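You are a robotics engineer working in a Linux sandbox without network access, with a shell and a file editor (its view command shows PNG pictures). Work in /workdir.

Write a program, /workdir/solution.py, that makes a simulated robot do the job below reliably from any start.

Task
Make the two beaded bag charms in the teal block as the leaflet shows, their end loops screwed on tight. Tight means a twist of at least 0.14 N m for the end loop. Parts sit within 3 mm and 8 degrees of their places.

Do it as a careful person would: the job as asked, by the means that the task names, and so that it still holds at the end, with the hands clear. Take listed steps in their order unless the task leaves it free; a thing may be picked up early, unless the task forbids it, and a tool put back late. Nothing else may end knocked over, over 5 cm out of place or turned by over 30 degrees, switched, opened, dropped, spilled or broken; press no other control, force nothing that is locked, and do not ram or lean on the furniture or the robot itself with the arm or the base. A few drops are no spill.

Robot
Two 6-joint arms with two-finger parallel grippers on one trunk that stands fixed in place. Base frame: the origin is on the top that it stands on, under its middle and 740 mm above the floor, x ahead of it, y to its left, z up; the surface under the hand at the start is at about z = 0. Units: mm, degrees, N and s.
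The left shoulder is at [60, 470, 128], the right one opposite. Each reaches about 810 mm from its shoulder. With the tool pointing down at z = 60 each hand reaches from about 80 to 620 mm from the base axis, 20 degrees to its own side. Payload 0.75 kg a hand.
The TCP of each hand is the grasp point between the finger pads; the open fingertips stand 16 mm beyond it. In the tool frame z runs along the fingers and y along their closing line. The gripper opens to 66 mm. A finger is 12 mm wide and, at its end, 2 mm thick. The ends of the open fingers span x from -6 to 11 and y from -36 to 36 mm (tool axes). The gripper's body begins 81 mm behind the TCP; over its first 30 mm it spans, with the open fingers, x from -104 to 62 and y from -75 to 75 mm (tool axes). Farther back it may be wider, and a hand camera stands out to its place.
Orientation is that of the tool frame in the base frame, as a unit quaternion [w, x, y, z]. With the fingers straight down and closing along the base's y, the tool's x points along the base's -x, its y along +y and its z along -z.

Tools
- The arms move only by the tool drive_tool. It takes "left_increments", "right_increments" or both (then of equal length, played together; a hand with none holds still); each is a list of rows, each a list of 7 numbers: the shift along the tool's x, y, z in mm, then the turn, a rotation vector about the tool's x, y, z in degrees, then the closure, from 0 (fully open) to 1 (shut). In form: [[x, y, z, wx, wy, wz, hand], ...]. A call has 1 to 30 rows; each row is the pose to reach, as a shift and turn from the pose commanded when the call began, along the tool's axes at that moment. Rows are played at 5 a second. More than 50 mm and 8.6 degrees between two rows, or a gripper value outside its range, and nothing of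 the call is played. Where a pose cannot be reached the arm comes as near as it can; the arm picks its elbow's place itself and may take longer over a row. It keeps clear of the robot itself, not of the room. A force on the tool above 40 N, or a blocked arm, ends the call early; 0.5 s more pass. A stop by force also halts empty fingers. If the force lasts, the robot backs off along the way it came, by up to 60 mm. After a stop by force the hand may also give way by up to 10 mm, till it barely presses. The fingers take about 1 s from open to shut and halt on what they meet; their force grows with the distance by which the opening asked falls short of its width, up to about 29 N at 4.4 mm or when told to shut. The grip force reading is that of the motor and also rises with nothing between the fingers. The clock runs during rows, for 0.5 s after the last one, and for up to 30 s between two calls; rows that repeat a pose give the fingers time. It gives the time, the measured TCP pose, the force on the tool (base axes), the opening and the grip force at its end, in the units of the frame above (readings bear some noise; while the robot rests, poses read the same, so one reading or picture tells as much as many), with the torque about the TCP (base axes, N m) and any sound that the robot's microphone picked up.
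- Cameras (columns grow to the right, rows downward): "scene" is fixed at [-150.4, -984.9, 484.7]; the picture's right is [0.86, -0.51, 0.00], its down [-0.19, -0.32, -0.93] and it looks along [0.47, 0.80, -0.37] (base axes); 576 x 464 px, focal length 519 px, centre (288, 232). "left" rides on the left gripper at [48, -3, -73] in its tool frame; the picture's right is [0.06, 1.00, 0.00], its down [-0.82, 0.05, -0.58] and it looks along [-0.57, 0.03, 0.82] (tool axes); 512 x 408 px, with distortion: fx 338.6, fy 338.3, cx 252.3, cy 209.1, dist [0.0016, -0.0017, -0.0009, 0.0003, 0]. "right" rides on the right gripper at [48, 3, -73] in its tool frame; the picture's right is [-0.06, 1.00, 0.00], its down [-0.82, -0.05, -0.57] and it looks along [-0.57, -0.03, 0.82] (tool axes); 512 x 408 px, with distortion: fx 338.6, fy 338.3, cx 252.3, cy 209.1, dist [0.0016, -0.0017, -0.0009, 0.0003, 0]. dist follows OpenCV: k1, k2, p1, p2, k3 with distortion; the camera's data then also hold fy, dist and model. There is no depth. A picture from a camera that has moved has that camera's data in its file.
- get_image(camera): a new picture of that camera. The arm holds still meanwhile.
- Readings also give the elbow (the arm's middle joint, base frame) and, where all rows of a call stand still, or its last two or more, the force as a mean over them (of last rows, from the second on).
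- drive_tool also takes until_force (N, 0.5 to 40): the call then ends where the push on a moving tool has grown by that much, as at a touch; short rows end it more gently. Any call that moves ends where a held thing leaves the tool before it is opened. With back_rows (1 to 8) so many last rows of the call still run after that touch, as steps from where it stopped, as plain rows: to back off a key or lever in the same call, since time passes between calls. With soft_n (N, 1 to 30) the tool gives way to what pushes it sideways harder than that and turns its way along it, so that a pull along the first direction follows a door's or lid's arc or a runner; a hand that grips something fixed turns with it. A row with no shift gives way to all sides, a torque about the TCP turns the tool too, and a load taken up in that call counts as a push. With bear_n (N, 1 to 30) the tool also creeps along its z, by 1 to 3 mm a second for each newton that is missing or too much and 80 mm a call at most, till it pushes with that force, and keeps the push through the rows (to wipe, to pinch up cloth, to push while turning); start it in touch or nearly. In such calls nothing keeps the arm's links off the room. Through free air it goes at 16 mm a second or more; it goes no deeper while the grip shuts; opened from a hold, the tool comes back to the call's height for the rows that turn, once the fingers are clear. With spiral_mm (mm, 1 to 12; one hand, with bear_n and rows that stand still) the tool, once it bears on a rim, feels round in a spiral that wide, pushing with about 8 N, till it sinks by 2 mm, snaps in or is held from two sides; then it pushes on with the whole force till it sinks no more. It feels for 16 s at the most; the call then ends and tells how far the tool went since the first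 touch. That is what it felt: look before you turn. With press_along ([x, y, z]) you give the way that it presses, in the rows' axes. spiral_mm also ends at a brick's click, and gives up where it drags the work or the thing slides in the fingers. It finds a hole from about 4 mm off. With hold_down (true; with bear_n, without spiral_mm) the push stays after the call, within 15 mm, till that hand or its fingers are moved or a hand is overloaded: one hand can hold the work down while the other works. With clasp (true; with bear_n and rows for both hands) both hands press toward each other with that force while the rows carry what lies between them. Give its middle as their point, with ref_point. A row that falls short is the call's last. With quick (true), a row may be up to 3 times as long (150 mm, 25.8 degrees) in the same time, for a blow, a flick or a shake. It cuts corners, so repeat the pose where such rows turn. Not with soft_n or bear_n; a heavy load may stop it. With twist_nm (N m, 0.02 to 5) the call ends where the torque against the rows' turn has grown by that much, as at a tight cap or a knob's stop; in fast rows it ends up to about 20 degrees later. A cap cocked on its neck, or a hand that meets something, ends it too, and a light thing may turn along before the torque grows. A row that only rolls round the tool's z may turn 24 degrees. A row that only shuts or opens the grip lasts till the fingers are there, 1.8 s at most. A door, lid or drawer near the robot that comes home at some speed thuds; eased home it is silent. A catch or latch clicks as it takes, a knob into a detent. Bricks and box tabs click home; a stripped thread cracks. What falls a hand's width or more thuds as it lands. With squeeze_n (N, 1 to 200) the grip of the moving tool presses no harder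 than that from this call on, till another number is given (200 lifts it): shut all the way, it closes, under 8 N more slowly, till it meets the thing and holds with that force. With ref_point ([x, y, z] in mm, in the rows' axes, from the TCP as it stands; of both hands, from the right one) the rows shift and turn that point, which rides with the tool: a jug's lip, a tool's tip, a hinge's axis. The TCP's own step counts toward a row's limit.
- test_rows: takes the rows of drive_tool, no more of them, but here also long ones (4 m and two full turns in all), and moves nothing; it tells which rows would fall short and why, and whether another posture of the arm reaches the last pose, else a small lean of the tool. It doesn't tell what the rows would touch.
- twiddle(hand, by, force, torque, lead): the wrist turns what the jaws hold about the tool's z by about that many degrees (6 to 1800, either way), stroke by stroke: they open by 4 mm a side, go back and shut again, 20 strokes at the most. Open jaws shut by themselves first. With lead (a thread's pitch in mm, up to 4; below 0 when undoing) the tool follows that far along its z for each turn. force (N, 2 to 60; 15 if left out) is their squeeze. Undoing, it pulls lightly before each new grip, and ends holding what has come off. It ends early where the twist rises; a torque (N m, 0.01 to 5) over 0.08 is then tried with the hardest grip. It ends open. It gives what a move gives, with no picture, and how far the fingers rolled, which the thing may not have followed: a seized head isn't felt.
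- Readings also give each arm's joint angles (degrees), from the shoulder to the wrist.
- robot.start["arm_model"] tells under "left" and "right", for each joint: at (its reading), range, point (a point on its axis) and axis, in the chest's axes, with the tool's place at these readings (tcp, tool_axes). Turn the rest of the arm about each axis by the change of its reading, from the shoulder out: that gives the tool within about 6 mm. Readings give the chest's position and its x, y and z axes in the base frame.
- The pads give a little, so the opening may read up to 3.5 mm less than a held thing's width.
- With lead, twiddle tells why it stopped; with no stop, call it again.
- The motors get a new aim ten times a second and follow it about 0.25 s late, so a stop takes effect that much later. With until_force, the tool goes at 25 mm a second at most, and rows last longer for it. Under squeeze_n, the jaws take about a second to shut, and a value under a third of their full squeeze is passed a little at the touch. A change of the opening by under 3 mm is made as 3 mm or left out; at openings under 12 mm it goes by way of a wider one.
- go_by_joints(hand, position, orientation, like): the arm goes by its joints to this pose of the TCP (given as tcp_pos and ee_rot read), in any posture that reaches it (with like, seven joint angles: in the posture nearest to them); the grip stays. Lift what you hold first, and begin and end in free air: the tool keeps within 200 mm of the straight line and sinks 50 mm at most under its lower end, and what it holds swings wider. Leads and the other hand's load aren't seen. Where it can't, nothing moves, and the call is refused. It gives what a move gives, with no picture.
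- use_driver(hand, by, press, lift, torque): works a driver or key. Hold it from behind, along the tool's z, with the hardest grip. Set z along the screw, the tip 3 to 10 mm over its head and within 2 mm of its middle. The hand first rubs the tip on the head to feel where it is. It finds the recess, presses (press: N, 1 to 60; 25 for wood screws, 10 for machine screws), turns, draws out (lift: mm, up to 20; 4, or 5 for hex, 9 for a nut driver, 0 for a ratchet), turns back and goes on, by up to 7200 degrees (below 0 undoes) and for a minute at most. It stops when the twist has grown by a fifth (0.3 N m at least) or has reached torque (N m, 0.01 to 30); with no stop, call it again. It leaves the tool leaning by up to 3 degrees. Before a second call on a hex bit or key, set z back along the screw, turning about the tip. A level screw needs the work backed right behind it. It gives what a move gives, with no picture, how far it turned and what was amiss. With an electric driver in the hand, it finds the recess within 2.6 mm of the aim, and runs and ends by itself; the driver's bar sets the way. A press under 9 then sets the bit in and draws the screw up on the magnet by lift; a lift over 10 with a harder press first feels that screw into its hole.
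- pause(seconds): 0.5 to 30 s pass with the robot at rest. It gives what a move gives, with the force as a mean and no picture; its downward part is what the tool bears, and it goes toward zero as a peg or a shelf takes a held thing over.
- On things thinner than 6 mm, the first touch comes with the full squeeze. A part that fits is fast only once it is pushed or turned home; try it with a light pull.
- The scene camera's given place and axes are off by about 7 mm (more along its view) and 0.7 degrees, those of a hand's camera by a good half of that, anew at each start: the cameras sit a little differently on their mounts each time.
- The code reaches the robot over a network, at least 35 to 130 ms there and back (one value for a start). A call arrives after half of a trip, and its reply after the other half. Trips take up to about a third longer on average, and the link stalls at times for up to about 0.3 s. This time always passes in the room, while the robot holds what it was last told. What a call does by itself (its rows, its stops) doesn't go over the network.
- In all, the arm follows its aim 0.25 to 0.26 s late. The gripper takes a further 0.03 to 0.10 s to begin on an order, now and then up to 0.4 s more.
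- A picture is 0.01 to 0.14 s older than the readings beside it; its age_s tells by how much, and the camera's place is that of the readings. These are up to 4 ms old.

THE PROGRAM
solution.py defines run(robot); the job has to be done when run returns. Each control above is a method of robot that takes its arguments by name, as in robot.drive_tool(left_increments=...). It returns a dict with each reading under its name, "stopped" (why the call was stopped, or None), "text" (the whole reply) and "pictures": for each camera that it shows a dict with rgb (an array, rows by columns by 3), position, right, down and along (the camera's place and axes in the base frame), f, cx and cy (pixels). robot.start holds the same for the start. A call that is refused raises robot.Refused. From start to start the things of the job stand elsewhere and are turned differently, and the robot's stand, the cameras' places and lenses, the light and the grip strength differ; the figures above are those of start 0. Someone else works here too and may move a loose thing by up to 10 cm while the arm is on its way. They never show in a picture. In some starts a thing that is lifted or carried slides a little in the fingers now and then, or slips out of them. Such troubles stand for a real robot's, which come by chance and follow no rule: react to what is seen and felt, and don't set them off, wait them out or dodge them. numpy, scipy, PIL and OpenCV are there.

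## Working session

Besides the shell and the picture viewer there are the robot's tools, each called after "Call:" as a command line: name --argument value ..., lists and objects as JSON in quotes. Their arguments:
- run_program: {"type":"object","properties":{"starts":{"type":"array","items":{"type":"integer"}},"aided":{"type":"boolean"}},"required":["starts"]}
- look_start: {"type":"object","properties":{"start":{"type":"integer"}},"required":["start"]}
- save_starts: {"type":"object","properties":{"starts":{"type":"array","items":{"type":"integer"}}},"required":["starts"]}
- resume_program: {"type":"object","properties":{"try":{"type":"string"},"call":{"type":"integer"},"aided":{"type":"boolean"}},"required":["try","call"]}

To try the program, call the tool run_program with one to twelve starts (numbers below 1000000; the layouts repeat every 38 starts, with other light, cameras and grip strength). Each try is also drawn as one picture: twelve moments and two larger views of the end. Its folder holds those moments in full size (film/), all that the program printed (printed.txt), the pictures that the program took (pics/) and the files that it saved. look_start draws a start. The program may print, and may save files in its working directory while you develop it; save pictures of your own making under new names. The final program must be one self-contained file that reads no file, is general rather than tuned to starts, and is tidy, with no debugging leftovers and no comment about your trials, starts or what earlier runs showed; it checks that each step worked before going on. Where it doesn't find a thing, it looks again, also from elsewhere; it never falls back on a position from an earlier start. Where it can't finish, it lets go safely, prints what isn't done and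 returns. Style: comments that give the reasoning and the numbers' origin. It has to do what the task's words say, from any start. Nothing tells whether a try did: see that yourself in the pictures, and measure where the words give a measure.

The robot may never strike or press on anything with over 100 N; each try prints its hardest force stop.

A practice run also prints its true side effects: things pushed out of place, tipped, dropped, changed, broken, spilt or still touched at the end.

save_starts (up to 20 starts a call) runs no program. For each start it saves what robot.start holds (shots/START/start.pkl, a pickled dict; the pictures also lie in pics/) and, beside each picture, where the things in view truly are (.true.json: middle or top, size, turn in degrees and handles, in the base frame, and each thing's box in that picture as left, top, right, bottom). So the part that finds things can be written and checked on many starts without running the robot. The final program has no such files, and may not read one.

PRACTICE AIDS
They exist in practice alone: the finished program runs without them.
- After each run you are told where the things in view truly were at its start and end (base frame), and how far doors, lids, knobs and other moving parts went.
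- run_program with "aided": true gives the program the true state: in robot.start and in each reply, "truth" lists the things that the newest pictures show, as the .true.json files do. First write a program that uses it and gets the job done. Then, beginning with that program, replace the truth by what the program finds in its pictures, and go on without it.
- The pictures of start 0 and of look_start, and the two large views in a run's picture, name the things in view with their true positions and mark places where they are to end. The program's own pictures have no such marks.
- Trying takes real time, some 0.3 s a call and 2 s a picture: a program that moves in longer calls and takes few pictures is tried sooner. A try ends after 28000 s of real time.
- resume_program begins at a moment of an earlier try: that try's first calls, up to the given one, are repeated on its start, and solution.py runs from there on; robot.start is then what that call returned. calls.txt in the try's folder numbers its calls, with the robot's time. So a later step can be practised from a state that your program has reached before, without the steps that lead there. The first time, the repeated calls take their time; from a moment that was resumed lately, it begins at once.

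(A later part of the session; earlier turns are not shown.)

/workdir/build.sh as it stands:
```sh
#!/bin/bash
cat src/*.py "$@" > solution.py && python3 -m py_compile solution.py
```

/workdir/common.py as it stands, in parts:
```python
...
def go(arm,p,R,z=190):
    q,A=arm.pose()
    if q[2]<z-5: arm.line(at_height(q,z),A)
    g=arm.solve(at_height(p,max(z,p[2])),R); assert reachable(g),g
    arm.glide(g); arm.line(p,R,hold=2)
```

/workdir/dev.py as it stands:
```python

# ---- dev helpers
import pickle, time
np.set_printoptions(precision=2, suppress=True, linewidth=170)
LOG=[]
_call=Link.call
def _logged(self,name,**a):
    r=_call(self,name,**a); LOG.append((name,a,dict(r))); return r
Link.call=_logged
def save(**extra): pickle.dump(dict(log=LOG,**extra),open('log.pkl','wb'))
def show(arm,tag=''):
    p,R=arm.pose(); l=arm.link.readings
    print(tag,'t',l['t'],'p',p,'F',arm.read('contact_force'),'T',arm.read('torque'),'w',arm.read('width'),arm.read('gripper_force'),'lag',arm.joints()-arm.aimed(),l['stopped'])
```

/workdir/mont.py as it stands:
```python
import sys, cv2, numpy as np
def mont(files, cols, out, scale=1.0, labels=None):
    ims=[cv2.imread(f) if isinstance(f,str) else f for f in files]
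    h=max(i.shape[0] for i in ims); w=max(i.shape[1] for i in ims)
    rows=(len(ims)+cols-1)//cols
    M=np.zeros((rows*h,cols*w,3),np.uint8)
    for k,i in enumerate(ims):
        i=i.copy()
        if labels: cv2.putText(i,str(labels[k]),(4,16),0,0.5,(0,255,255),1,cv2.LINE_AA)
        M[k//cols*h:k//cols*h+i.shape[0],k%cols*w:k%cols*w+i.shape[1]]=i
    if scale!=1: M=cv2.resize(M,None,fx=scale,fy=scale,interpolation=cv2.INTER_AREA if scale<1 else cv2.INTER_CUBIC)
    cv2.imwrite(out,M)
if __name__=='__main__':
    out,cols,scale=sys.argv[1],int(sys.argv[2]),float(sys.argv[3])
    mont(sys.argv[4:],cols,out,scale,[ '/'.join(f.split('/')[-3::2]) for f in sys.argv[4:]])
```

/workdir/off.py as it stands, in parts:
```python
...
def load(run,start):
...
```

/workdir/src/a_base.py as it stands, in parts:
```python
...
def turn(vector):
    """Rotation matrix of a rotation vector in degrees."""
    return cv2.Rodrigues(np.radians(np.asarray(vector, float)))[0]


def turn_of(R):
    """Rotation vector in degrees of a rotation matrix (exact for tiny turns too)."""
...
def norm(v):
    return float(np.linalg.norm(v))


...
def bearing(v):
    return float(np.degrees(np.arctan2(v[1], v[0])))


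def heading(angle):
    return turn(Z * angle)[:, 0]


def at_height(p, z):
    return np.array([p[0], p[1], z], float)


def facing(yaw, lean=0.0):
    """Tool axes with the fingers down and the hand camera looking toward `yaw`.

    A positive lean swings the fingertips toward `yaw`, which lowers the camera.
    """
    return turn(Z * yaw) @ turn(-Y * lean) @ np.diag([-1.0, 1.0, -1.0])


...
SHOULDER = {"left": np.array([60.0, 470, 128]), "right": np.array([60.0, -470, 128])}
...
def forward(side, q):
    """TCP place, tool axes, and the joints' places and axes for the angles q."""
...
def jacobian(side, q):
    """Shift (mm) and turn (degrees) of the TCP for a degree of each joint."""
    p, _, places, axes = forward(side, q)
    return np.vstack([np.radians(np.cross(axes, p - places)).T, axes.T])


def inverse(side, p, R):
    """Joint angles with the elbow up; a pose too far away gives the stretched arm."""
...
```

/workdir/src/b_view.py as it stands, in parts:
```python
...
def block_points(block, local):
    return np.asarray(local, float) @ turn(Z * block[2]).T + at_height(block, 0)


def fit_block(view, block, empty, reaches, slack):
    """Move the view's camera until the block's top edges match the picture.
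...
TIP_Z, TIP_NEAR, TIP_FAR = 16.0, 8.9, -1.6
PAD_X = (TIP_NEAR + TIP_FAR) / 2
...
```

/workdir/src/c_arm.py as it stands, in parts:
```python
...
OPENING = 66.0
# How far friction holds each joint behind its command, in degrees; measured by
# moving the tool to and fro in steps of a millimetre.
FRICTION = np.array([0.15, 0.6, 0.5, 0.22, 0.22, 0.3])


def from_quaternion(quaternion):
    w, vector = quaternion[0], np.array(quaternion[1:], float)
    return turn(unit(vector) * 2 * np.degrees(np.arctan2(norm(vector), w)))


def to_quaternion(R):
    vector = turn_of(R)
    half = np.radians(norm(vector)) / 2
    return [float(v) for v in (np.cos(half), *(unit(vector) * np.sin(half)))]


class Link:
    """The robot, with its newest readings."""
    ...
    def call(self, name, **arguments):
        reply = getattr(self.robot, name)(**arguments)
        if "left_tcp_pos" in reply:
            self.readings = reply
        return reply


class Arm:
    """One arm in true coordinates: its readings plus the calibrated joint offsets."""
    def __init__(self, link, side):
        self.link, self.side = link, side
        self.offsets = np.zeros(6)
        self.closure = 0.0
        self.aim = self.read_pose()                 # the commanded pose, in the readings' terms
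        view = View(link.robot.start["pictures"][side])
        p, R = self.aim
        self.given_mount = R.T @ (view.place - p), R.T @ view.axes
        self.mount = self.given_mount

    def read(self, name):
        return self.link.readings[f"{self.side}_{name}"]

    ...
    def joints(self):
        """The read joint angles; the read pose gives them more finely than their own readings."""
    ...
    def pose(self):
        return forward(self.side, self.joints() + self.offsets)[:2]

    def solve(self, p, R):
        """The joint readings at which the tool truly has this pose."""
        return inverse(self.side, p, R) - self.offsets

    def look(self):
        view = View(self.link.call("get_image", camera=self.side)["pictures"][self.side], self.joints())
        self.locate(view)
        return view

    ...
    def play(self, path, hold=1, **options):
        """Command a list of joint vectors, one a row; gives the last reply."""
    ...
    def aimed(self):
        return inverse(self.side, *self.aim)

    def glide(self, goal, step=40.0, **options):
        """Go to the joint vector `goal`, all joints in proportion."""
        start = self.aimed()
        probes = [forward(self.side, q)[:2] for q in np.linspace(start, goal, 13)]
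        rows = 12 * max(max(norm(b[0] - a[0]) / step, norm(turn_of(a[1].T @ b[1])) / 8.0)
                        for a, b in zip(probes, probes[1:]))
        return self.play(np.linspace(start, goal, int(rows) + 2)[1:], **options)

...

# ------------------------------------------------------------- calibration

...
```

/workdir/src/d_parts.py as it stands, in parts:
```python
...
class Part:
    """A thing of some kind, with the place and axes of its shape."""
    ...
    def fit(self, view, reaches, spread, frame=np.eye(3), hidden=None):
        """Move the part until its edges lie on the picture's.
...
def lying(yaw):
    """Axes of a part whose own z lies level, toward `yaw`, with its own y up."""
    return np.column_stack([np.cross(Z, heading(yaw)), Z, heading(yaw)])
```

View /workdir/tmp/m.png

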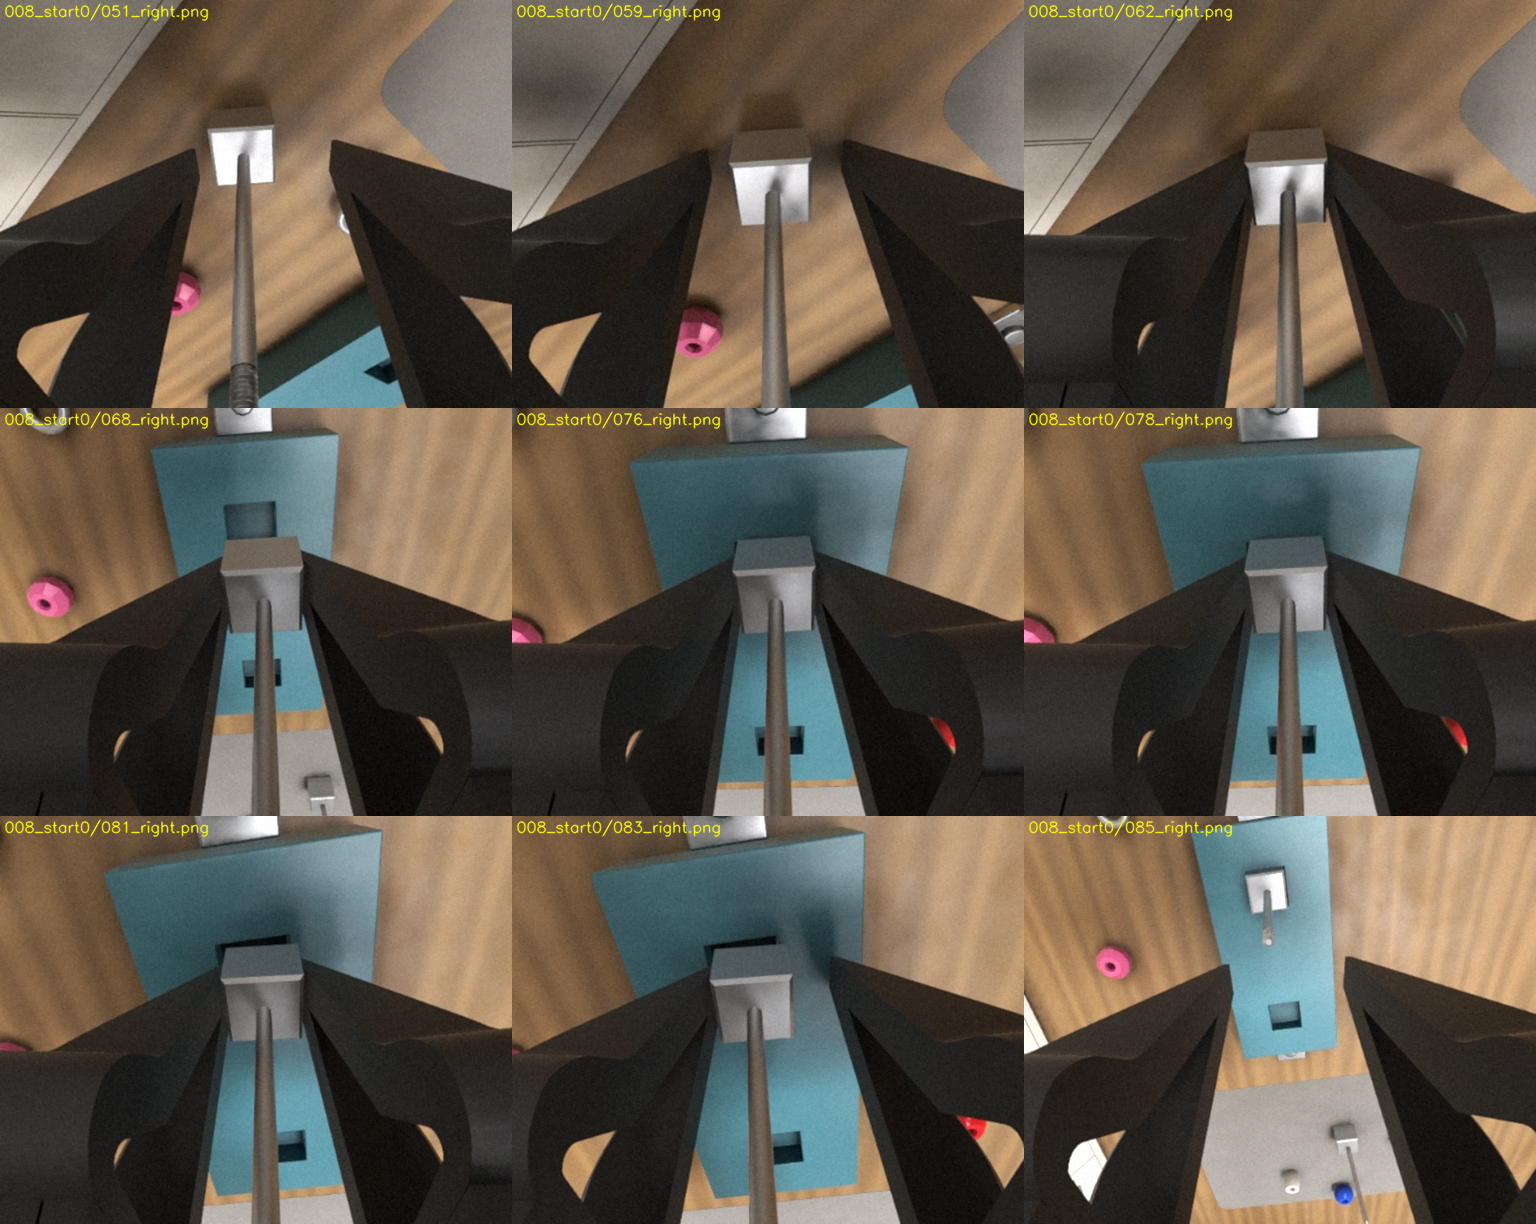

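```bash
cd /workdir && cat > a10.py <<'EOF'
exec(open('off.py').read())
def lagdata(run,start):
    D=pickle.load(open(f'runs/{run}/log.pkl','rb'))
    class Rb: pass
    Rb.start=pickle.load(open(f'shots/{start%38}/start.pkl','rb'))
    link=Link(Rb); arms={s:Arm(link,s) for s in('left','right')}
    ok={s:False for s in arms}; out=[]
    for i,(n,k,r) in enumerate(D['log']):
        if 'left_tcp_pos' not in r: continue
        before={s:a.joints() for s,a in arms.items()}
        link.readings=r
        if n=='go_by_joints':
            a=arms[k['hand']]; a.aim=np.array(k['position']),from_quaternion(k['orientation']); ok[a.side]=True
            out.append((i,a.side,a.joints(),a.joints()-a.aimed(),a.joints()-before[a.side],r))
        if n=='drive_tool':
            for s,a in arms.items():
                rows=k.get(s+'_increments')
                if not rows: continue
                if r['stopped'] or 'bear_n' in k: ok[s]=False
                p,R=a.aim; P=[(p+R@np.array(w[:3]),R@turn(w[3:6])) for w in rows]
                Q=[a.aimed()]+[inverse(s,*x) for x in P]; a.aim=P[-1]
                last=np.zeros(6)
                for u,w in zip(Q,Q[1:]): last=np.clip(last+w-u,-2,2)
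                if ok[s]: out.append((i,s,a.joints(),a.joints()-a.aimed(),last,r))
    return out
if __name__=='__main__':
  for i,s,q,lag,last,r in lagdata('008_start0',0):
    p,R,pl,ax=forward(s,q)
    print(i,s[0],np.round(q),lag,np.round(last,1),'r=%.0f'%norm((p-SHOULDER[s])[:2]),r[s+'_contact_force'])
EOF
python3 a10.py
```

```text
2 l [-17. -24.  98.  -1. 106.   2.] [-0.01  0.02  0.07  0.   -0.08  0.1 ] [-0.   0.   0.1  0.  -0.1  0.1] r=222 [0.7, -0.4, 1.7]
5 r [ 18. -24.  98.   1. 106.  -2.] [-0.09  0.06 -0.    0.13  0.04 -0.05] [-0.1  0.1 -0.   0.1  0.  -0.1] r=221 [0.3, -0.5, 3.1]
6 l [-75.  46.  14.  -0. 121. -44.] [ 0.18 -0.71  2.88 -0.04 -1.11  0.28] [-2.   2.  -2.   0.5  2.  -2. ] r=514 [-1.1, 4.6, 0.3]
8 l [-72.  13.  79.   3.  75. -12.] [-0.13  1.55  0.58 -0.13 -0.12 -0.38] [ 2. -2.  2.  2. -2.  2.] r=471 [3.2, -8.8, 2.9]
10 l [-73.  44.  36.   4.  99. -62.] [ 0.18  0.06  1.6  -0.22 -0.47  0.17] [-1.8  2.  -2.   1.5  2.  -2. ] r=550 [-4.7, 13.7, -3.7]
12 l [-67.  40.  51.  -2.  87.  23.] [-0.16  2.2   0.05  0.19  0.38 -0.46] [ 2. -2.  2. -2. -2.  2.] r=544 [5.8, -13.2, 0.1]
14 l [-67.  51.  27.  -0. 103.  63.] [ 0.06  0.62  0.47 -0.03 -0.1  -0.26] [-0.3  2.  -2.   2.   2.   2. ] r=562 [-4.8, 11.8, -4.0]
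16 l [-67.  50.  17.   0. 116.  63.] [ 0.07 -0.07  5.12  0.09 -2.33  0.18] [ 0.1 -2.  -2.  -0.1  2.  -0.3] r=535 [1.0, -0.4, -4.1]
17 l [-18. -23.  97.   0. 106.   2.] [ 0.21  1.16 -0.36  0.06  0.36  0.4 ] [ 2.  -2.   2.   0.1 -2.  -2. ] r=224 [3.8, -1.6, 4.0]
18 r [ 67.   5.  76.   0. 100.  37.] [-0.1  -0.02  1.33  0.24 -0.11 -0.33] [ 2.   2.  -2.  -0.4 -2.   2. ] r=378 [-0.8, -6.7, -3.8]
20 r [ 59.   5.  78.  -0.  98. -21.] [ 0.37  1.05 -0.03 -0.13  0.37  0.26] [-2.  -0.8  2.  -0.  -2.  -2. ] r=379 [3.1, 5.5, 4.0]
22 r [ 62. -14. 109.  -0.  71.   2.] [-0.14  1.13 -0.06  0.22  0.33 -0.23] [ 2.  -2.   2.  -0.6 -2.   2. ] r=333 [3.9, 4.4, 3.1]
24 r [58. 19. 74.  8. 94. 58.] [-0.02  0.27  0.93 -0.29 -0.13 -0.24] [-2.  2. -2.  2.  2.  2.] r=431 [-4.7, -7.5, -3.2]
26 r [ 68.  20.  59.  -0. 102. 108.] [-0.02  0.21  1.13 -0.03 -0.43 -0.15] [ 2.   1.4 -2.  -2.   2.   2. ] r=449 [-3.6, -8.3, -4.6]
28 r [67. 11. 90. -4. 78. 58.] [ 0.01  1.69 -0.22  0.4   0.39 -0.02] [-0.5 -2.   2.  -2.  -2.  -2. ] r=412 [2.6, 8.4, 1.5]
30 r [ 58.  10.  96.   3.  71. -32.] [ 0.1   1.33 -0.1  -0.2   0.42  0.23] [-2. -0.  2.  2. -2. -2.] r=410 [2.5, 5.9, 0.3]
32 r [ 59.  15.  88.   0.  78. -71.] [-0.16  0.22  0.94  0.26 -0.32 -0.16] [ 1.  2. -2. -2.  2. -2.] r=425 [-2.6, -4.5, -0.9]
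34 r [ 59.  15.  74.   0.  93. -71.] [ 0.02  1.38  0.9   0.01 -0.29 -0.02] [-0.2 -1.5 -2.   0.2  2.   0.2] r=425 [-0.5, -0.9, -4.0]
35 r [ 19. -23.  98.  -0. 106.  -2.] [ 0.2   0.76  0.05 -0.05 -0.34  0.04] [-2.  -2.   2.  -0.2  2.   2. ] r=225 [4.1, 1.8, 3.5]
36 r [ 41.  17.  76.  -2.  88. -92.] [-0.15  0.09  1.13  0.32  0.21  0.43] [ 2.  2. -2. -2. -2. -2.] r=440 [-6.2, -5.9, -2.3]
37 r [ 41.  19.  86.  -2.  76. -93.] [-0.31  0.1   0.36  0.25 -0.01 -0.08] [ 0.2  2.   2.  -0.2 -2.  -0.3] r=441 [1.4, 1.4, 3.1]
39 r [ 43.  20.  86.  -2.  76. -90.] [ 0.06  1.15  0.63 -0.15  0.25  0.02] [ 1.4 -1.  -0.3  0.  -0.9  2. ] r=444 [-0.3, 0.0, -0.8]
40 r [ 42.  24.  93.  -2.  64. -91.] [-0.06  0.14  0.16 -0.18  0.25 -0.13] [-0.3  2.   2.   0.4 -2.  -0.6] r=439 [1.7, 0.7, 2.9]
42 r [ 43.  26.  94.  -2.  61. -90.] [-0.24  0.15  0.1  -0.03  0.23 -0.31] [ 0.4  2.   1.4 -0.4 -2.   1.3] r=439 [1.3, 0.9, 3.2]
43 r [ 43.  26.  95.  -2.  59. -89.] [ 0.05  0.04  0.15 -0.42  0.32  0.19] [-0.2  0.1  0.1  0.7 -1.4 -0.3] r=443 [1.0, 0.6, 5.0]
44 r [ 43.  26.  95.  -2.  59. -89.] [ 0.01 -0.02  0.05 -0.33  0.34  0.03] [ 0.   0.   0.2 -0.1 -0.3  0.2] r=444 [-1.5, -0.8, 6.8]
45 r [ 43.  26.  95.  -2.  59. -89.] [-0.01  0.03 -0.06 -0.3   0.43 -0.01] [ 0.  -0.   0.  -0.  -0.1  0. ] r=444 [-0.8, 0.0, 7.4]
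46 r [ 43.  26.  95.  -2.  59. -89.] [-0.01  0.01 -0.02 -0.32  0.36  0.1 ] [-0.   0.  -0.1  0.   0.1 -0. ] r=444 [-2.1, -1.7, 7.7]
47 r [ 43.  26.  95.  -2.  59. -89.] [ 0.01  0.01 -0.02 -0.34  0.34  0.1 ] [-0.   0.  -0.   0.   0.   0.1] r=444 [-2.4, -2.0, 7.4]
49 r [ 43.  26.  95.  -2.  59. -89.] [ 0.01 -0.05  0.11 -0.31 -0.08 -0.  ] [-0. -0.  0.  0.  0.  0.] r=445 [0.0, -0.2, 8.4]
51 r [ 43.  18.  78.  -2.  84. -89.] [-0.15  1.55  0.55  0.04  0.27 -0.26] [ 0.2 -2.  -2.  -0.3  2.   0.3] r=444 [-0.8, -1.6, -3.5]
52 r [ 43.  18.  74.  -2.  90. -89.] [-0.02  0.96  0.82  0.06 -0.13 -0.21] [-0.1  0.6 -2.   0.   2.  -0.2] r=443 [-2.8, -2.6, -4.3]
53 r [ 60.   9.  88.  -2.  84. -30.] [-0.15  1.64 -0.09 -0.    0.15 -0.27] [ 2. -2.  2. -0. -2.  2.] r=399 [4.9, 7.2, 0.5]
54 r [ 61.  13. 101.  -2.  67. -29.] [ 0.03  0.22  0.16 -0.    0.18  0.24] [ 0.2  2.   2.   0.  -2.   0.3] r=393 [0.7, 1.9, 3.3]
56 r [ 60.  17. 105.  -2.  59. -30.] [ 0.27 -0.16 -0.36  0.16  0.56 -0.23] [-0.3  2.   2.  -0.2 -2.  -0.6] r=394 [-0.5, -1.6, 13.1]
57 r [ 61.  17. 105.  -3.  58. -30.] [0.12 0.06 0.03 0.02 0.43 0.45] [ 0.3 -0.2 -0.4 -0.3 -0.4 -0.2] r=395 [-0.6, 0.5, 9.6]
58 r [ 61.  17. 105.  -3.  58. -30.] [-0.01  0.01 -0.01  0.3   0.5  -0.26] [ 0.1  0.1  0.  -0.3 -0.1  0.5] r=396 [-1.5, -2.2, 11.3]
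59 r [ 61.  17. 105.  -3.  58. -30.] [-0.    0.   -0.    0.27  0.49  0.  ] [-0.   0.  -0.   0.   0.  -0.3] r=396 [-0.7, -1.9, 10.2]
60 r [ 61.  17. 105.  -3.  58. -30.] [ 0.01 -0.01  0.01  0.27  0.48  0.01] [0. 0. 0. 0. 0. 0.] r=395 [-1.5, -3.1, 10.5]
61 r [ 61.  17. 105.  -3.  58. -30.] [-0.   0.  -0.   0.3  0.5  0. ] [ 0. -0.  0. -0. -0.  0.] r=395 [-1.0, -2.9, 9.6]
63 r [ 60.  16. 106.  -2.  58. -30.] [ 0.3  -1.26 -0.76 -0.51  1.28 -0.81] [-0.4  1.1  1.   1.  -1.2  0.6] r=395 [-1.8, -4.0, 28.3]
```

```bash
cd /workdir && python3 - <<'EOF'
s=open('src/c_arm.py').read()
s=s.replace('''# How far friction holds each joint behind its command, in degrees; measured by
# moving the tool to and fro in steps of a millimetre.
FRICTION = np.array([0.15, 0.6, 0.5, 0.22, 0.22, 0.3])
''','''# Where weight and friction leave each joint, in degrees from its command, after it
# turned up (first row) or down (second row). Measured at 440 mm from the shoulder;
# each arm goes on refining its own copy.
LAG = np.array([[-0.12, 0.18, -0.05, -0.22, -0.28, -0.25], [0.18, 1.55, 1.1, 0.28, 0.34, 0.28]])
''')
s=s.replace('''        self.closure = 0.0
''','''        self.closure = 0.0
        self.lag = LAG.copy()
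''')
old=s[s.index("    def glide(self"):s.index("# ------------------------------------------------------------- calibration")]
new='''    def load(self, q):
        """The shoulder's lag grows with the reach, like the torque that it bears."""
        return np.array([1, norm(forward(self.side, q)[2][4, :2] - SHOULDER[self.side][:2]) / 440, 1, 1, 1, 1])

    def follow(self, path, free=False, **options):
        """Take the joints along a path, each commanded past its goal by its lag.

        A move through free air also tells how large the lags now are.
        """
        commands, before, run = [], self.joints(), np.zeros(6)
        for q in path:
            change = q - before
            run = np.where(run * change < 0, 0, run) + change       # the turn since the last reversal
            down = np.clip(0.5 - 6 * run, 0, 1)
            commands.append(q - self.load(q) * (self.lag[0] + down * (self.lag[1] - self.lag[0])))
            before = q
        reply = self.play(commands, **options)
        if free and not reply["stopped"]:
            surprise = np.clip((self.joints() - path[-1]) / self.load(path[-1]), -0.4, 0.4)
            self.lag += 0.35 * surprise * np.array([run > 1, run < -1])
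        return reply

    def glide(self, goal, **options):
        """Go to the joint vector `goal`, all joints in proportion."""
        start = self.joints()
        probes = [forward(self.side, q)[:2] for q in np.linspace(start, goal, 13)]
        rows = 12 * max(max(norm(b[0] - a[0]) / 32, norm(turn_of(a[1].T @ b[1])) / 7.2)
                        for a, b in zip(probes, probes[1:]))
        return self.follow(np.linspace(start, goal, int(rows) + 2)[1:], free=True, **options)

    def line(self, p, R, step=25.0, **options):
        """Go straight to a true pose, by `step` mm a row."""
        start, axes = self.pose()
        swing = turn_of(R @ axes.T)
        rows = int(max(norm(p - start) / step, norm(swing) / 6)) + 1
        return self.follow([self.solve(start + t * (p - start), turn(t * swing) @ axes)
                            for t in np.arange(1, rows + 1) / rows], **options)

    def set_opening(self, width, **options):
        self.closure = float(np.clip(1 - width / OPENING, 0, 1))
        return self.play([self.aimed()], **options)

    def anchor(self):
        """Make the commanded pose known again: rows are relative, a move by joints is absolute."""
        q = self.joints()
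        self.aim = p, R = forward(self.side, q - self.load(q) * self.lag.mean(0))[:2]
        self.link.call("go_by_joints", hand=self.side, position=p.tolist(), orientation=to_quaternion(R),
                       like=self.read("joint angles"))

    def settle(self, p, within=0.3, tries=5):
        """Take out the sideways error with the two wrist joints, which stick the least."""
        extra = np.zeros(6)
        for _ in range(tries):
            q = self.joints()
            error = (p - self.pose()[0])[:2]
            if norm(error) < within:
                break
            step = np.zeros(6)
            step[3:5] = np.linalg.solve(jacobian(self.side, q + self.offsets)[:2, 3:5], error)
            self.follow([q + step + extra * (extra * step > 0)], hold=0)
            extra[3:5] += 0.7 * (q + step - self.joints())[3:5]      # a joint that stuck gets more next time
            print('   settle', error, step[3:5], self.joints() - q)
        return norm((p - self.pose()[0])[:2])


'''
open('src/c_arm.py','w').write(s.replace(old,new))
EOF
cat >> common.py <<'EOF'
def resume(robot,CAL):
    class Rb:
        def __getattr__(s,n): return getattr(robot,n)
    rb=Rb(); r=robot.pause(seconds=0.5); st=dict(r); st['pictures']={s:robot.get_image(camera=s)['pictures'][s] for s in('left','right')}; rb.start=st
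    link=Link(rb); arms=[Arm(link,'left'),Arm(link,'right')]
    for arm,own in zip(arms,np.array(CAL[1]).reshape(2,12)):
        arm.offsets=own[:6]; arm.mount=arm.given_mount[0]+own[6:9],arm.given_mount[1]@turn(own[9:])
        arm.closure=1.0 if arm.read('gripper_force')>5 else float(np.clip(1-arm.read('width')/66,0,1))
    return link,arms,np.array(CAL[0])
CAL0=([266.394, -90.972, -0.953], [0.42, -0.112, -0.027, -1.886, -2.197, 5.445, -2.425, 0.894, 0.073, 0.033, -0.396, 0.139, -1.472, 0.083, -0.554, 2.033, 0.435, -0.627, 2.74, -4.181, -3.415, -0.059, -0.022, 0.344])
EOF
cat > e5.py <<'EOF'
def run(robot):
    link,arms,b=resume(robot,CAL0); L,arm=arms
    try:
        arm.anchor()
        loop=Part('loop',np.array([242+3,-265-1,8])-heading(-112)*9,lying(-112))
        R=facing(68); arm.closure=1-40/66
        go(arm,at_height(loop.place,90)-R[:,0]*PAD_X,R); show(arm,'hover'); v=arm.look()
        print('fit',loop.fit(v,(16,10,6,3,2),np.array([10,10,1,5,5,8])),loop.place,loop.axes)
        d=bearing(loop.axes[:,2]); R=facing(d+180)
        g=at_height(loop.place,2+TIP_Z)-R[:,0]*PAD_X
        arm.line(at_height(g,45),R,free=True); print(arm.pose()[0]-at_height(g,45)); arm.line(g,R,step=10); print(arm.pose()[0]-g); show(arm,'down')
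        arm.set_opening(0); show(arm,'grip'); arm.look(); p,R=arm.pose(); h=p[2]
        spot=np.array([215,-195.,0]); spot=np.array([330,-250.,0]); spot=np.array([255,-240.,0])
        bear=bearing(spot-SHOULDER['right']); R=facing(bear+90); d=bear-90
        g=at_height(spot,h)-R[:,0]*PAD_X
        go(arm,g+Z*15,R,z=70); arm.line(g,R,step=5); show(arm,'laid'); arm.set_opening(40)
        arm.line(at_height(g,90),R); v=arm.look()
        loop=Part('loop',at_height(spot,8),lying(d))
        print('fit',loop.fit(v,(10,6,3,2),np.array([10,10,1,5,5,8])),loop.place,loop.axes)
        d=bearing(loop.axes[:,2]); R=facing(d+180,50); pad=np.array([PAD_X,0,TIP_Z-4])
        g=loop.place-R@pad
        go(arm,g+Z*40,R,z=90); arm.look(); arm.line(g+Z*12,R,free=True); arm.line(g,R,step=5); print(arm.pose()[0]-g); show(arm,'lean down'); arm.look()
        arm.set_opening(0); show(arm,'grip'); p,R=arm.pose(); own=Part('loop',R.T@(loop.place-p),R.T@loop.axes); arm.look()
        arm.line(p+Z*50,R)
        R=facing(d+180,-40); g=at_height(spot,7)-R@own.place
        arm.glide(arm.solve(g+Z*40,R)); v=arm.look(); p,A=v.tool; loop=Part('loop',p+A@own.place,A@own.axes)
        print('fit',loop.fit(v,(8,6,3,2),np.array([2,2,2,3,3,3]),A)); print('own',own.place,A.T@(loop.place-p),loop.axes)
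        arm.line(g+Z*8,R,free=True); arm.line(g-Z*1.5,R,step=3); print(arm.pose()[0]-g); show(arm,'stand'); arm.look()
        arm.set_opening(40); arm.line(arm.pose()[0]+Z*60,R); arm.look()
        R=facing(d+180); go(arm,at_height(spot,95),R,z=100); v=arm.look()
        loop.place=at_height(spot,7)
        print('fit',loop.fit(v,(10,6,3,2),np.array([5,5,1,1,1,8])),loop.place,loop.axes)
    finally:
        save(cal=[(a.offsets,a.mount) for a in arms],block=b)
EOF
./build.sh dev.py common.py e5.py
```

```text
(no output)
```

Call:
resume_program --try "008_start0" --call 71

```text
start 0: the program ran to its end; ended at 150 s after 40 calls; force stops 0; side effects: none; picture: runs/009_start0/film.png
truly, at the start (base frame, mm): charm bar middle [219.0, 107.0, 49.0], turned -88.0 degrees; round bead middle [173.0, -36.0, 9.0], turned -100.0 degrees; long bead middle [278.0, 166.0, 10.0], turned -123.0 degrees; flat bead middle [361.0, -310.0, 5.0], turned -46.0 degrees; faceted bead middle [369.0, -97.0, 8.0], turned -19.0 degrees; charm bar middle [392.0, -177.0, 49.0], turned -47.0 degrees; faceted bead middle [277.0, -346.0, 8.0], turned 76.0 degrees; flat bead middle [164.0, 125.0, 5.0], turned -96.0 degrees; round bead middle [223.0, 203.0, 9.0], turned -134.0 degrees; long bead middle [85.0, -139.0, 10.0], turned -104.0 degrees; end loop middle [340.0, -186.0, 8.0], turned -139.0 degrees; end loop middle [242.0, -265.0, 8.0], turned -22.0 degrees; leaflet middle [543.0, -41.0, 133.0], turned -95.0 degrees; bead pattern card middle [490.0, -496.0, 133.0], turned -66.0 degrees; round stone middle [270.0, 505.0, 8.0], turned -90.0 degrees
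truly, at the end (base frame, mm): charm bar middle [219.0, 107.0, 49.0], turned -88.0 degrees; round bead middle [173.0, -36.0, 9.0], turned -100.0 degrees; long bead middle [278.0, 166.0, 10.0], turned -123.0 degrees; flat bead middle [361.0, -310.0, 5.0], turned -46.0 degrees; faceted bead middle [369.0, -97.0, 8.0], turned -19.0 degrees; charm bar middle [260.0, -132.0, 63.0], turned -90.0 degrees; faceted bead middle [277.0, -346.0, 8.0], turned 76.0 degrees; flat bead middle [164.0, 125.0, 5.0], turned -96.0 degrees; round bead middle [223.0, 203.0, 9.0], turned -134.0 degrees; flat bead middle [178.0, -278.0, 5.0], turned -102.0 degrees; long bead middle [85.0, -139.0, 10.0], turned -104.0 degrees; end loop middle [340.0, -186.0, 8.0], turned -139.0 degrees; end loop middle [249.0, -239.0, 16.0], turned 75.0 degrees; round stone middle [270.0, 505.0, 8.0], turned -90.0 degrees; oval stone middle [205.0, 510.0, 8.0], turned -65.0 degrees; bead pattern card middle [490.0, -496.0, 133.0], turned -66.0 degrees
hover t 111.6 p [ 250.97 -253.15   90.74] F [0.6, 1.1, 3.2] T [-0.17, 0.11, 0.05] w 40.0 0.1 lag [ 0.11  0.18 -0.32 -0.16  0.19  0.21] None
fit 1.0 [ 250.93 -255.33    8.11] [[ 0.92  0.18 -0.35]
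 [-0.32 -0.18 -0.93]
 [-0.23  0.97 -0.11]]
[ 0.62  0.45 -0.11]
[0.35 0.   0.4 ]
down t 114.2 p [ 252.56 -251.92   18.4 ] F [1.0, 0.2, 3.1] T [-0.09, 0.14, 0.0] w 40.0 0.1 lag [-0.03  0.11 -0.19 -0.06  0.33  0.02] None
grip t 115.5 p [ 252.29 -252.52   17.3 ] F [1.6, 2.9, 5.4] T [-0.2, 0.14, 0.0] w 15.1 29.1 lag [-0.11  0.1   0.12  0.02 -0.11 -0.1 ] None
laid t 122.6 p [ 252.31 -238.3    17.38] F [1.3, 1.3, 2.8] T [-0.16, 0.07, 0.03] w 15.1 28.7 lag [-0.03  0.   -0.01 -0.05  0.2  -0.02] None
fit 0.9166666666666666 [ 253.04 -242.      6.34] [[ 0.56 -0.28  0.78]
 [ 0.7  -0.33 -0.63]
 [ 0.43  0.9   0.01]]
[ 1.24 -0.26  1.39]
lean down t 132.7 p [ 259.6  -246.57   18.25] F [0.6, -2.0, 10.1] T [-0.22, -0.04, 0.06] w 40.6 0.7 lag [-0.23  0.02 -0.29 -0.32  0.39  0.43] None
grip t 134.1 p [ 259.08 -247.39   18.24] F [3.8, -1.8, 9.4] T [-0.04, 0.18, 0.15] w 14.5 29.1 lag [-0.57 -0.01  0.1   0.1   0.36  0.14] None
fit 0.6285714285714286
own [ 4.02 -0.28 13.81] [-0.5  -0.96 19.77] [[ 0.29 -0.96  0.06]
 [ 0.96  0.29  0.02]
 [-0.04  0.05  1.  ]]
[-0.12  0.46  0.51]
stand t 142.4 p [ 245.41 -232.23   15.51] F [-5.9, -8.1, 9.4] T [0.02, 0.17, -0.03] w 14.5 29.2 lag [ 0.36 -0.25  0.89  0.31  0.18 -0.09] None
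fit 0.5066666666666667 [ 255.18 -239.29    6.53] [[ 0.27 -0.96  0.07]
 [ 0.96  0.27 -0.04]
 [ 0.02  0.08  1.  ]]
```

```bash
cd /workdir && ls runs/009_start0/pics/*.png | tail -10; python3 mont.py tmp/m.png 4 0.9 $(ls runs/009_start0/pics/*.png | tail -10)
```

```text
runs/009_start0/pics/095_right.png
runs/009_start0/pics/100_right.png
runs/009_start0/pics/109_right.png
runs/009_start0/pics/112_right.png
runs/009_start0/pics/115_right.png
runs/009_start0/pics/118_right.png
runs/009_start0/pics/121_right.png
runs/009_start0/pics/125_right.png
runs/009_start0/pics/128_right.png
runs/009_start0/pics/132_right.png
```

View /workdir/tmp/m.png

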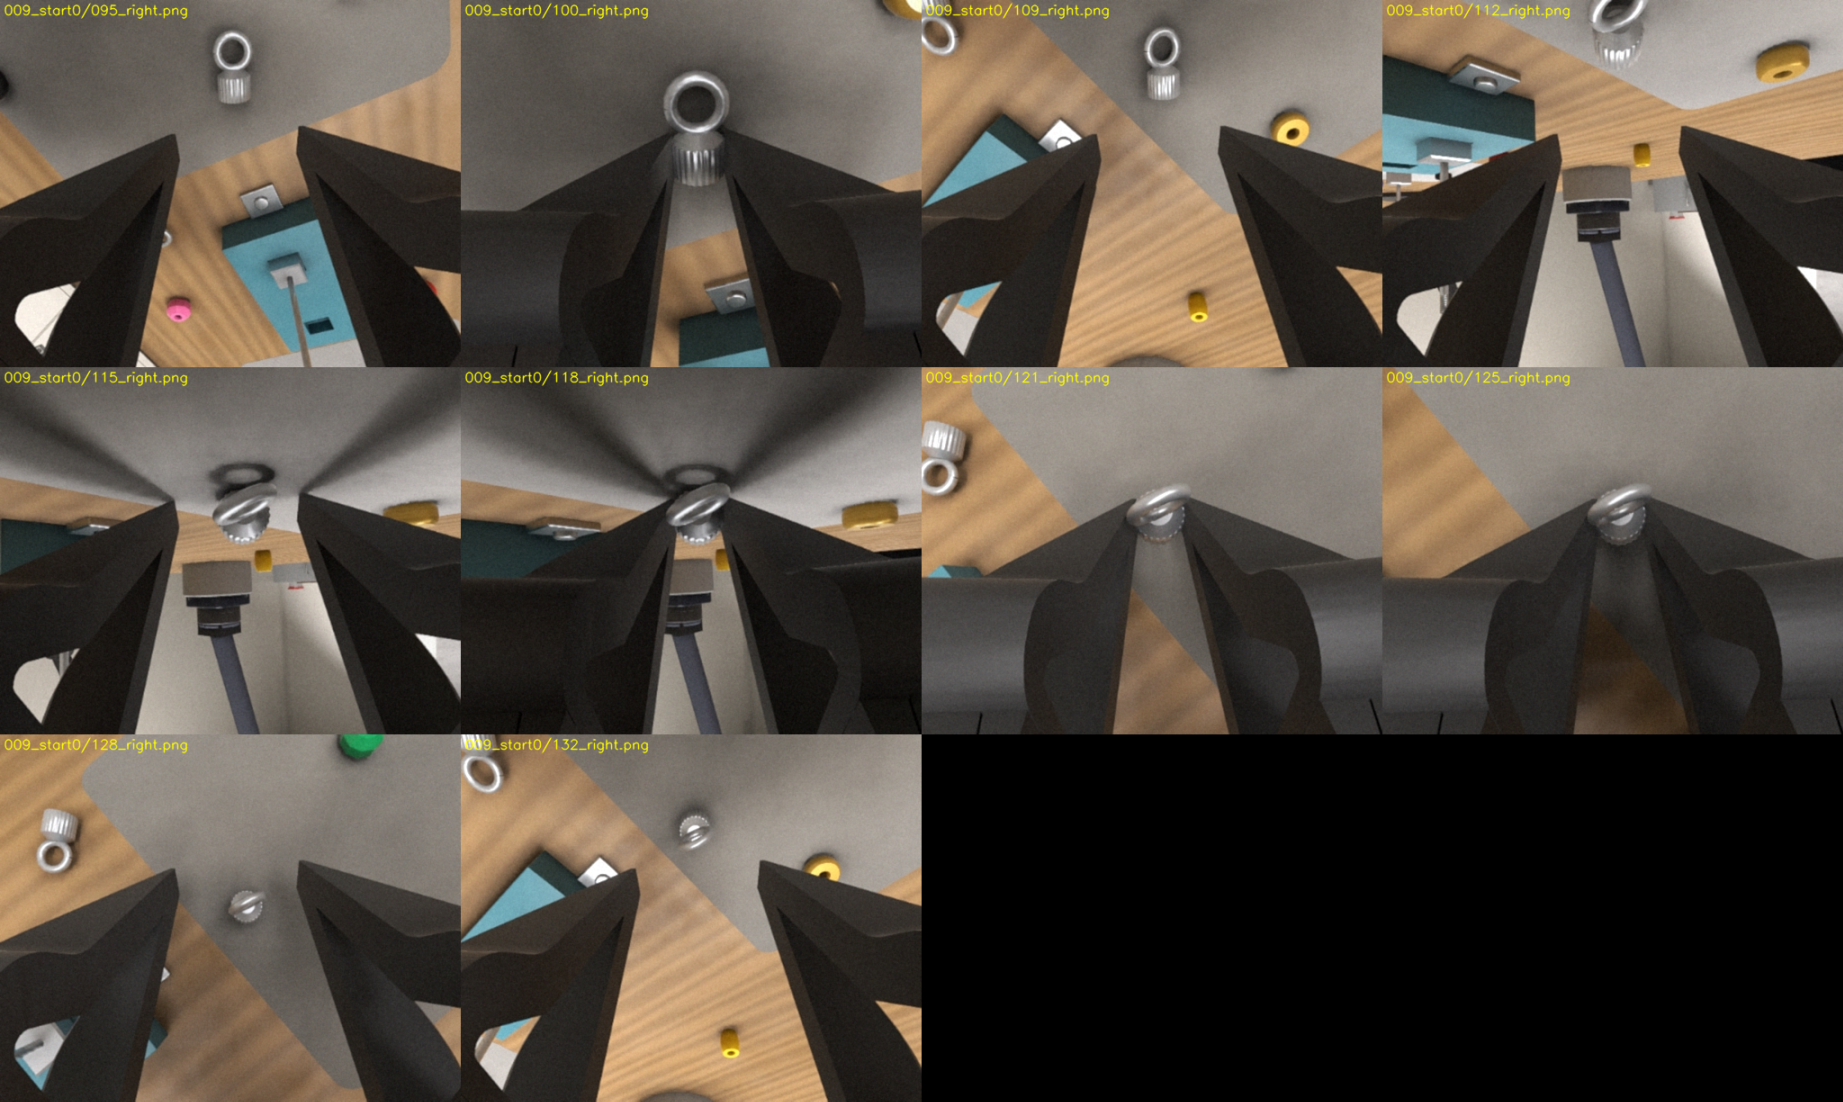

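```bash
cd /workdir && tail -3 runs/009_start0/calls.txt; cat > e6.py <<'EOF'
def run(robot):
    link,arms,b=resume(robot,CAL0); L,arm=arms
    try:
        arm.anchor()
        loop=Part('loop',[253,-240,7],turn(Z*75))
        R=facing(75); arm.closure=1-40/66
        go(arm,at_height(loop.place,70)-R[:,0]*PAD_X,R,z=80); v=arm.look()
        print('fit',loop.fit(v,(10,6,3,2),np.array([5,5,.2,.2,.2,8])),loop.place,loop.axes[:,0])
        R=facing(bearing(loop.axes[:,0])); g=at_height(loop.place,1.5+TIP_Z)-R[:,0]*2
        arm.line(at_height(g,55),R,free=True); arm.line(g,R,step=10); print(arm.pose()[0]-g); show(arm,'down')
        arm.set_opening(0); show(arm,'grip'); arm.look(); p,R=arm.pose(); own=Part('loop',R.T@(loop.place-p),R.T@loop.axes); print(own.place)
        arm.line(p+Z*150,R,free=True)
        tip=block_points(b,[0,-42,113]); R=facing(90)
        go(arm,tip+Z*(7+22)-R@own.place,R,z=165); v=arm.look(); p,A=v.tool
        loop=Part('loop',p+A@own.place,A@own.axes)
        print('fit',loop.fit(v,(8,6,3,2),np.array([2,2,1,2,2,3]),A)); print('own',A.T@(loop.place-p),turn_of(A.T@loop.axes@own.axes.T))
        own=Part('loop',A.T@(loop.place-p),A.T@loop.axes)
        P0,A0=v.place,v.axes
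        print(fit_block(v,b,['left'],(12,8,4,2,2),(3,0.3)) is not None, v.place-P0,turn_of(v.axes@A0.T))
        T=A0@v.axes.T; tip=P0+T@(tip-v.place); print('tip',tip)
        g=tip+Z*(7+3)-R@own.place
        arm.line(g,R,step=8,free=True); print(arm.settle(g)); show(arm,'over'); arm.look()
        arm.line(g-Z*6,R,step=3); print(arm.pose()[0]-g); show(arm,'on'); arm.look()
        for k in range(3):
            arm.line(g-Z*6,facing(90-60*(k+1)),hold=1); print(arm.pose()[0]-g); show(arm,'turn')
        arm.look()
        arm.line(g-Z*1,facing(-90)); print(arm.pose()[0]-g); show(arm,'pull'); arm.look()
    finally:
        save(cal=[(a.offsets,a.mount) for a in arms],block=b)
EOF
./build.sh dev.py common.py e6.py
```

```text
109 148.3 s drive_tool
110 149.5 s drive_tool
111 149.5 s get_image
```

Call:
resume_program --try "009_start0" --call 111

```text
start 0: the program ran to its end; ended at 179 s after 29 calls; force stops 0; side effects: ch eye1 is still touched; picture: runs/010_start0/film.png
truly, at the start (base frame, mm): charm bar middle [219.0, 107.0, 49.0], turned -88.0 degrees; round bead middle [173.0, -36.0, 9.0], turned -100.0 degrees; long bead middle [278.0, 166.0, 10.0], turned -123.0 degrees; flat bead middle [361.0, -310.0, 5.0], turned -46.0 degrees; faceted bead middle [369.0, -97.0, 8.0], turned -19.0 degrees; charm bar middle [392.0, -177.0, 49.0], turned -47.0 degrees; faceted bead middle [277.0, -346.0, 8.0], turned 76.0 degrees; flat bead middle [164.0, 125.0, 5.0], turned -96.0 degrees; round bead middle [223.0, 203.0, 9.0], turned -134.0 degrees; long bead middle [85.0, -139.0, 10.0], turned -104.0 degrees; end loop middle [340.0, -186.0, 8.0], turned -139.0 degrees; end loop middle [242.0, -265.0, 8.0], turned -22.0 degrees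; leaflet middle [543.0, -41.0, 133.0], turned -95.0 degrees; bead pattern card middle [490.0, -496.0, 133.0], turned -66.0 degrees; round stone middle [270.0, 505.0, 8.0], turned -90.0 degrees
truly, at the end (base frame, mm): charm bar middle [219.0, 107.0, 49.0], turned -88.0 degrees; round bead middle [173.0, -36.0, 9.0], turned -100.0 degrees; long bead middle [278.0, 166.0, 10.0], turned -123.0 degrees; flat bead middle [361.0, -310.0, 5.0], turned -46.0 degrees; faceted bead middle [369.0, -97.0, 8.0], turned -19.0 degrees; charm bar middle [260.0, -132.0, 63.0], turned -90.0 degrees; faceted bead middle [277.0, -346.0, 8.0], turned 76.0 degrees; flat bead middle [164.0, 125.0, 5.0], turned -96.0 degrees; round bead middle [223.0, 203.0, 9.0], turned -134.0 degrees; long bead middle [85.0, -139.0, 10.0], turned -104.0 degrees; end loop middle [340.0, -186.0, 8.0], turned -139.0 degrees; end loop middle [264.0, -125.0, 132.0], turned -83.0 degrees; leaflet middle [543.0, -41.0, 133.0], turned -95.0 degrees; round stone middle [270.0, 505.0, 8.0], turned -90.0 degrees; oval stone middle [205.0, 510.0, 8.0], turned -65.0 degrees; bead pattern card middle [490.0, -496.0, 133.0], turned -66.0 degrees
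fit 0.4810126582278481 [ 255.64 -237.44    6.96] [0.36 0.93 0.  ]
[0.14 0.62 0.41]
down t 158.0 p [ 256.49 -234.95   17.91] F [0.4, 1.3, 3.1] T [-0.18, 0.07, 0.06] w 40.3 0.0 lag [ 0.24  0.23 -0.34 -0.23  0.58  0.2 ] None
grip t 159.3 p [ 258.33 -236.02   17.3 ] F [3.0, 0.8, 7.3] T [-0.21, 0.1, 0.0] w 15.1 28.8 lag [-0.08  0.19 -0.13 -0.37  0.07  0.13] None
[ 2.32  2.03 10.33]
fit 0.4177215189873418
own [ 3.24  1.41 10.16] [ 2.56 -0.63 -4.09]
True [-1.95 -0.17  0.55] [-0.14 -0.03 -0.04]
tip [ 267.54 -132.51  112.57]
   settle [0.32 0.14] [-0.06 -0.08] [-0.11 -0.02  0.11 -0.03 -0.2  -0.09]
   settle [-0.49  0.45] [ 0.19 -0.04] [-0.01  0.01 -0.11  0.35  0.   -0.11]
   settle [ 0.19 -0.57] [-0.14  0.11] [-0.02  0.01 -0.   -0.4   0.33  0.09]
   settle [-0.46  1.15] [ 0.3  -0.21] [ 0.02  0.01 -0.08  0.32 -0.13 -0.07]
0.19773139288740457
over t 168.6 p [ 268.84 -129.11  131.61] F [-1.4, -1.9, -1.9] T [-0.15, 0.06, 0.03] w 15.1 28.8 lag [ 0.04  0.79  0.55 -0.26  0.35  0.01] None
[ 0.95  1.42 -3.14]
on t 169.9 p [ 269.89 -127.85  129.58] F [2.6, 4.7, 12.6] T [-0.19, 0.24, -0.04] w 15.1 28.7 lag [-0.06 -0.06 -0.37  0.22  0.22  0.07] None
[ 0.73 -0.23 -6.43]
turn t 172.7 p [ 269.67 -129.5   126.29] F [0.1, 0.6, 1.6] T [0.05, -0.01, -0.04] w 15.1 29.4 lag [-0.04  0.25 -0.15 -0.14  0.26 -0.05] None
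[ 0.84  0.05 -6.35]
turn t 175.4 p [ 269.78 -129.22  126.38] F [4.7, 7.2, 0.7] T [-0.04, 0.08, -0.02] w 15.1 28.9 lag [-0.2   1.52  0.04  0.22 -0.01 -0.48] None
[-0.5  -0.52 -5.34]
turn t 178.4 p [ 268.44 -129.79  127.38] F [-0.4, -0.9, -2.8] T [0.16, -0.06, 0.02] w 15.1 29.5 lag [-0.08  1.03  0.52 -0.13 -0.03 -0.11] None
[ 1.29  0.72 -0.04]
pull t 179.4 p [ 270.23 -128.56  132.69] F [0.1, -0.3, -5.1] T [0.12, -0.07, 0.0] w 15.1 29.1 lag [-0.03  1.74  0.7   0.03  0.   -0.08] None
```

```bash
cd /workdir && cat runs/010_start0/calls.txt | tail -32; python3 mont.py tmp/m.png 4 0.9 $(ls runs/010_start0/pics/*.png | tail -7)
```

```text
109 148.3 s drive_tool
110 149.5 s drive_tool
111 149.5 s get_image
112 150.6 s pause
113 150.6 s get_image
114 150.7 s get_image
115 151.5 s go_by_joints
116 154.2 s drive_tool
117 155.4 s drive_tool
118 155.4 s get_image
119 156.4 s drive_tool
120 158.0 s drive_tool
121 159.3 s drive_tool
122 159.3 s get_image
123 161.5 s drive_tool
124 163.1 s drive_tool
125 164.2 s drive_tool
126 164.2 s get_image
127 165.7 s drive_tool
128 166.4 s drive_tool
129 167.2 s drive_tool
130 167.9 s drive_tool
131 168.6 s drive_tool
132 168.7 s get_image
133 169.9 s drive_tool
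134 169.9 s get_image
135 172.7 s drive_tool
136 175.4 s drive_tool
137 178.4 s drive_tool
138 178.4 s get_image
139 179.4 s drive_tool
140 179.4 s get_image
```

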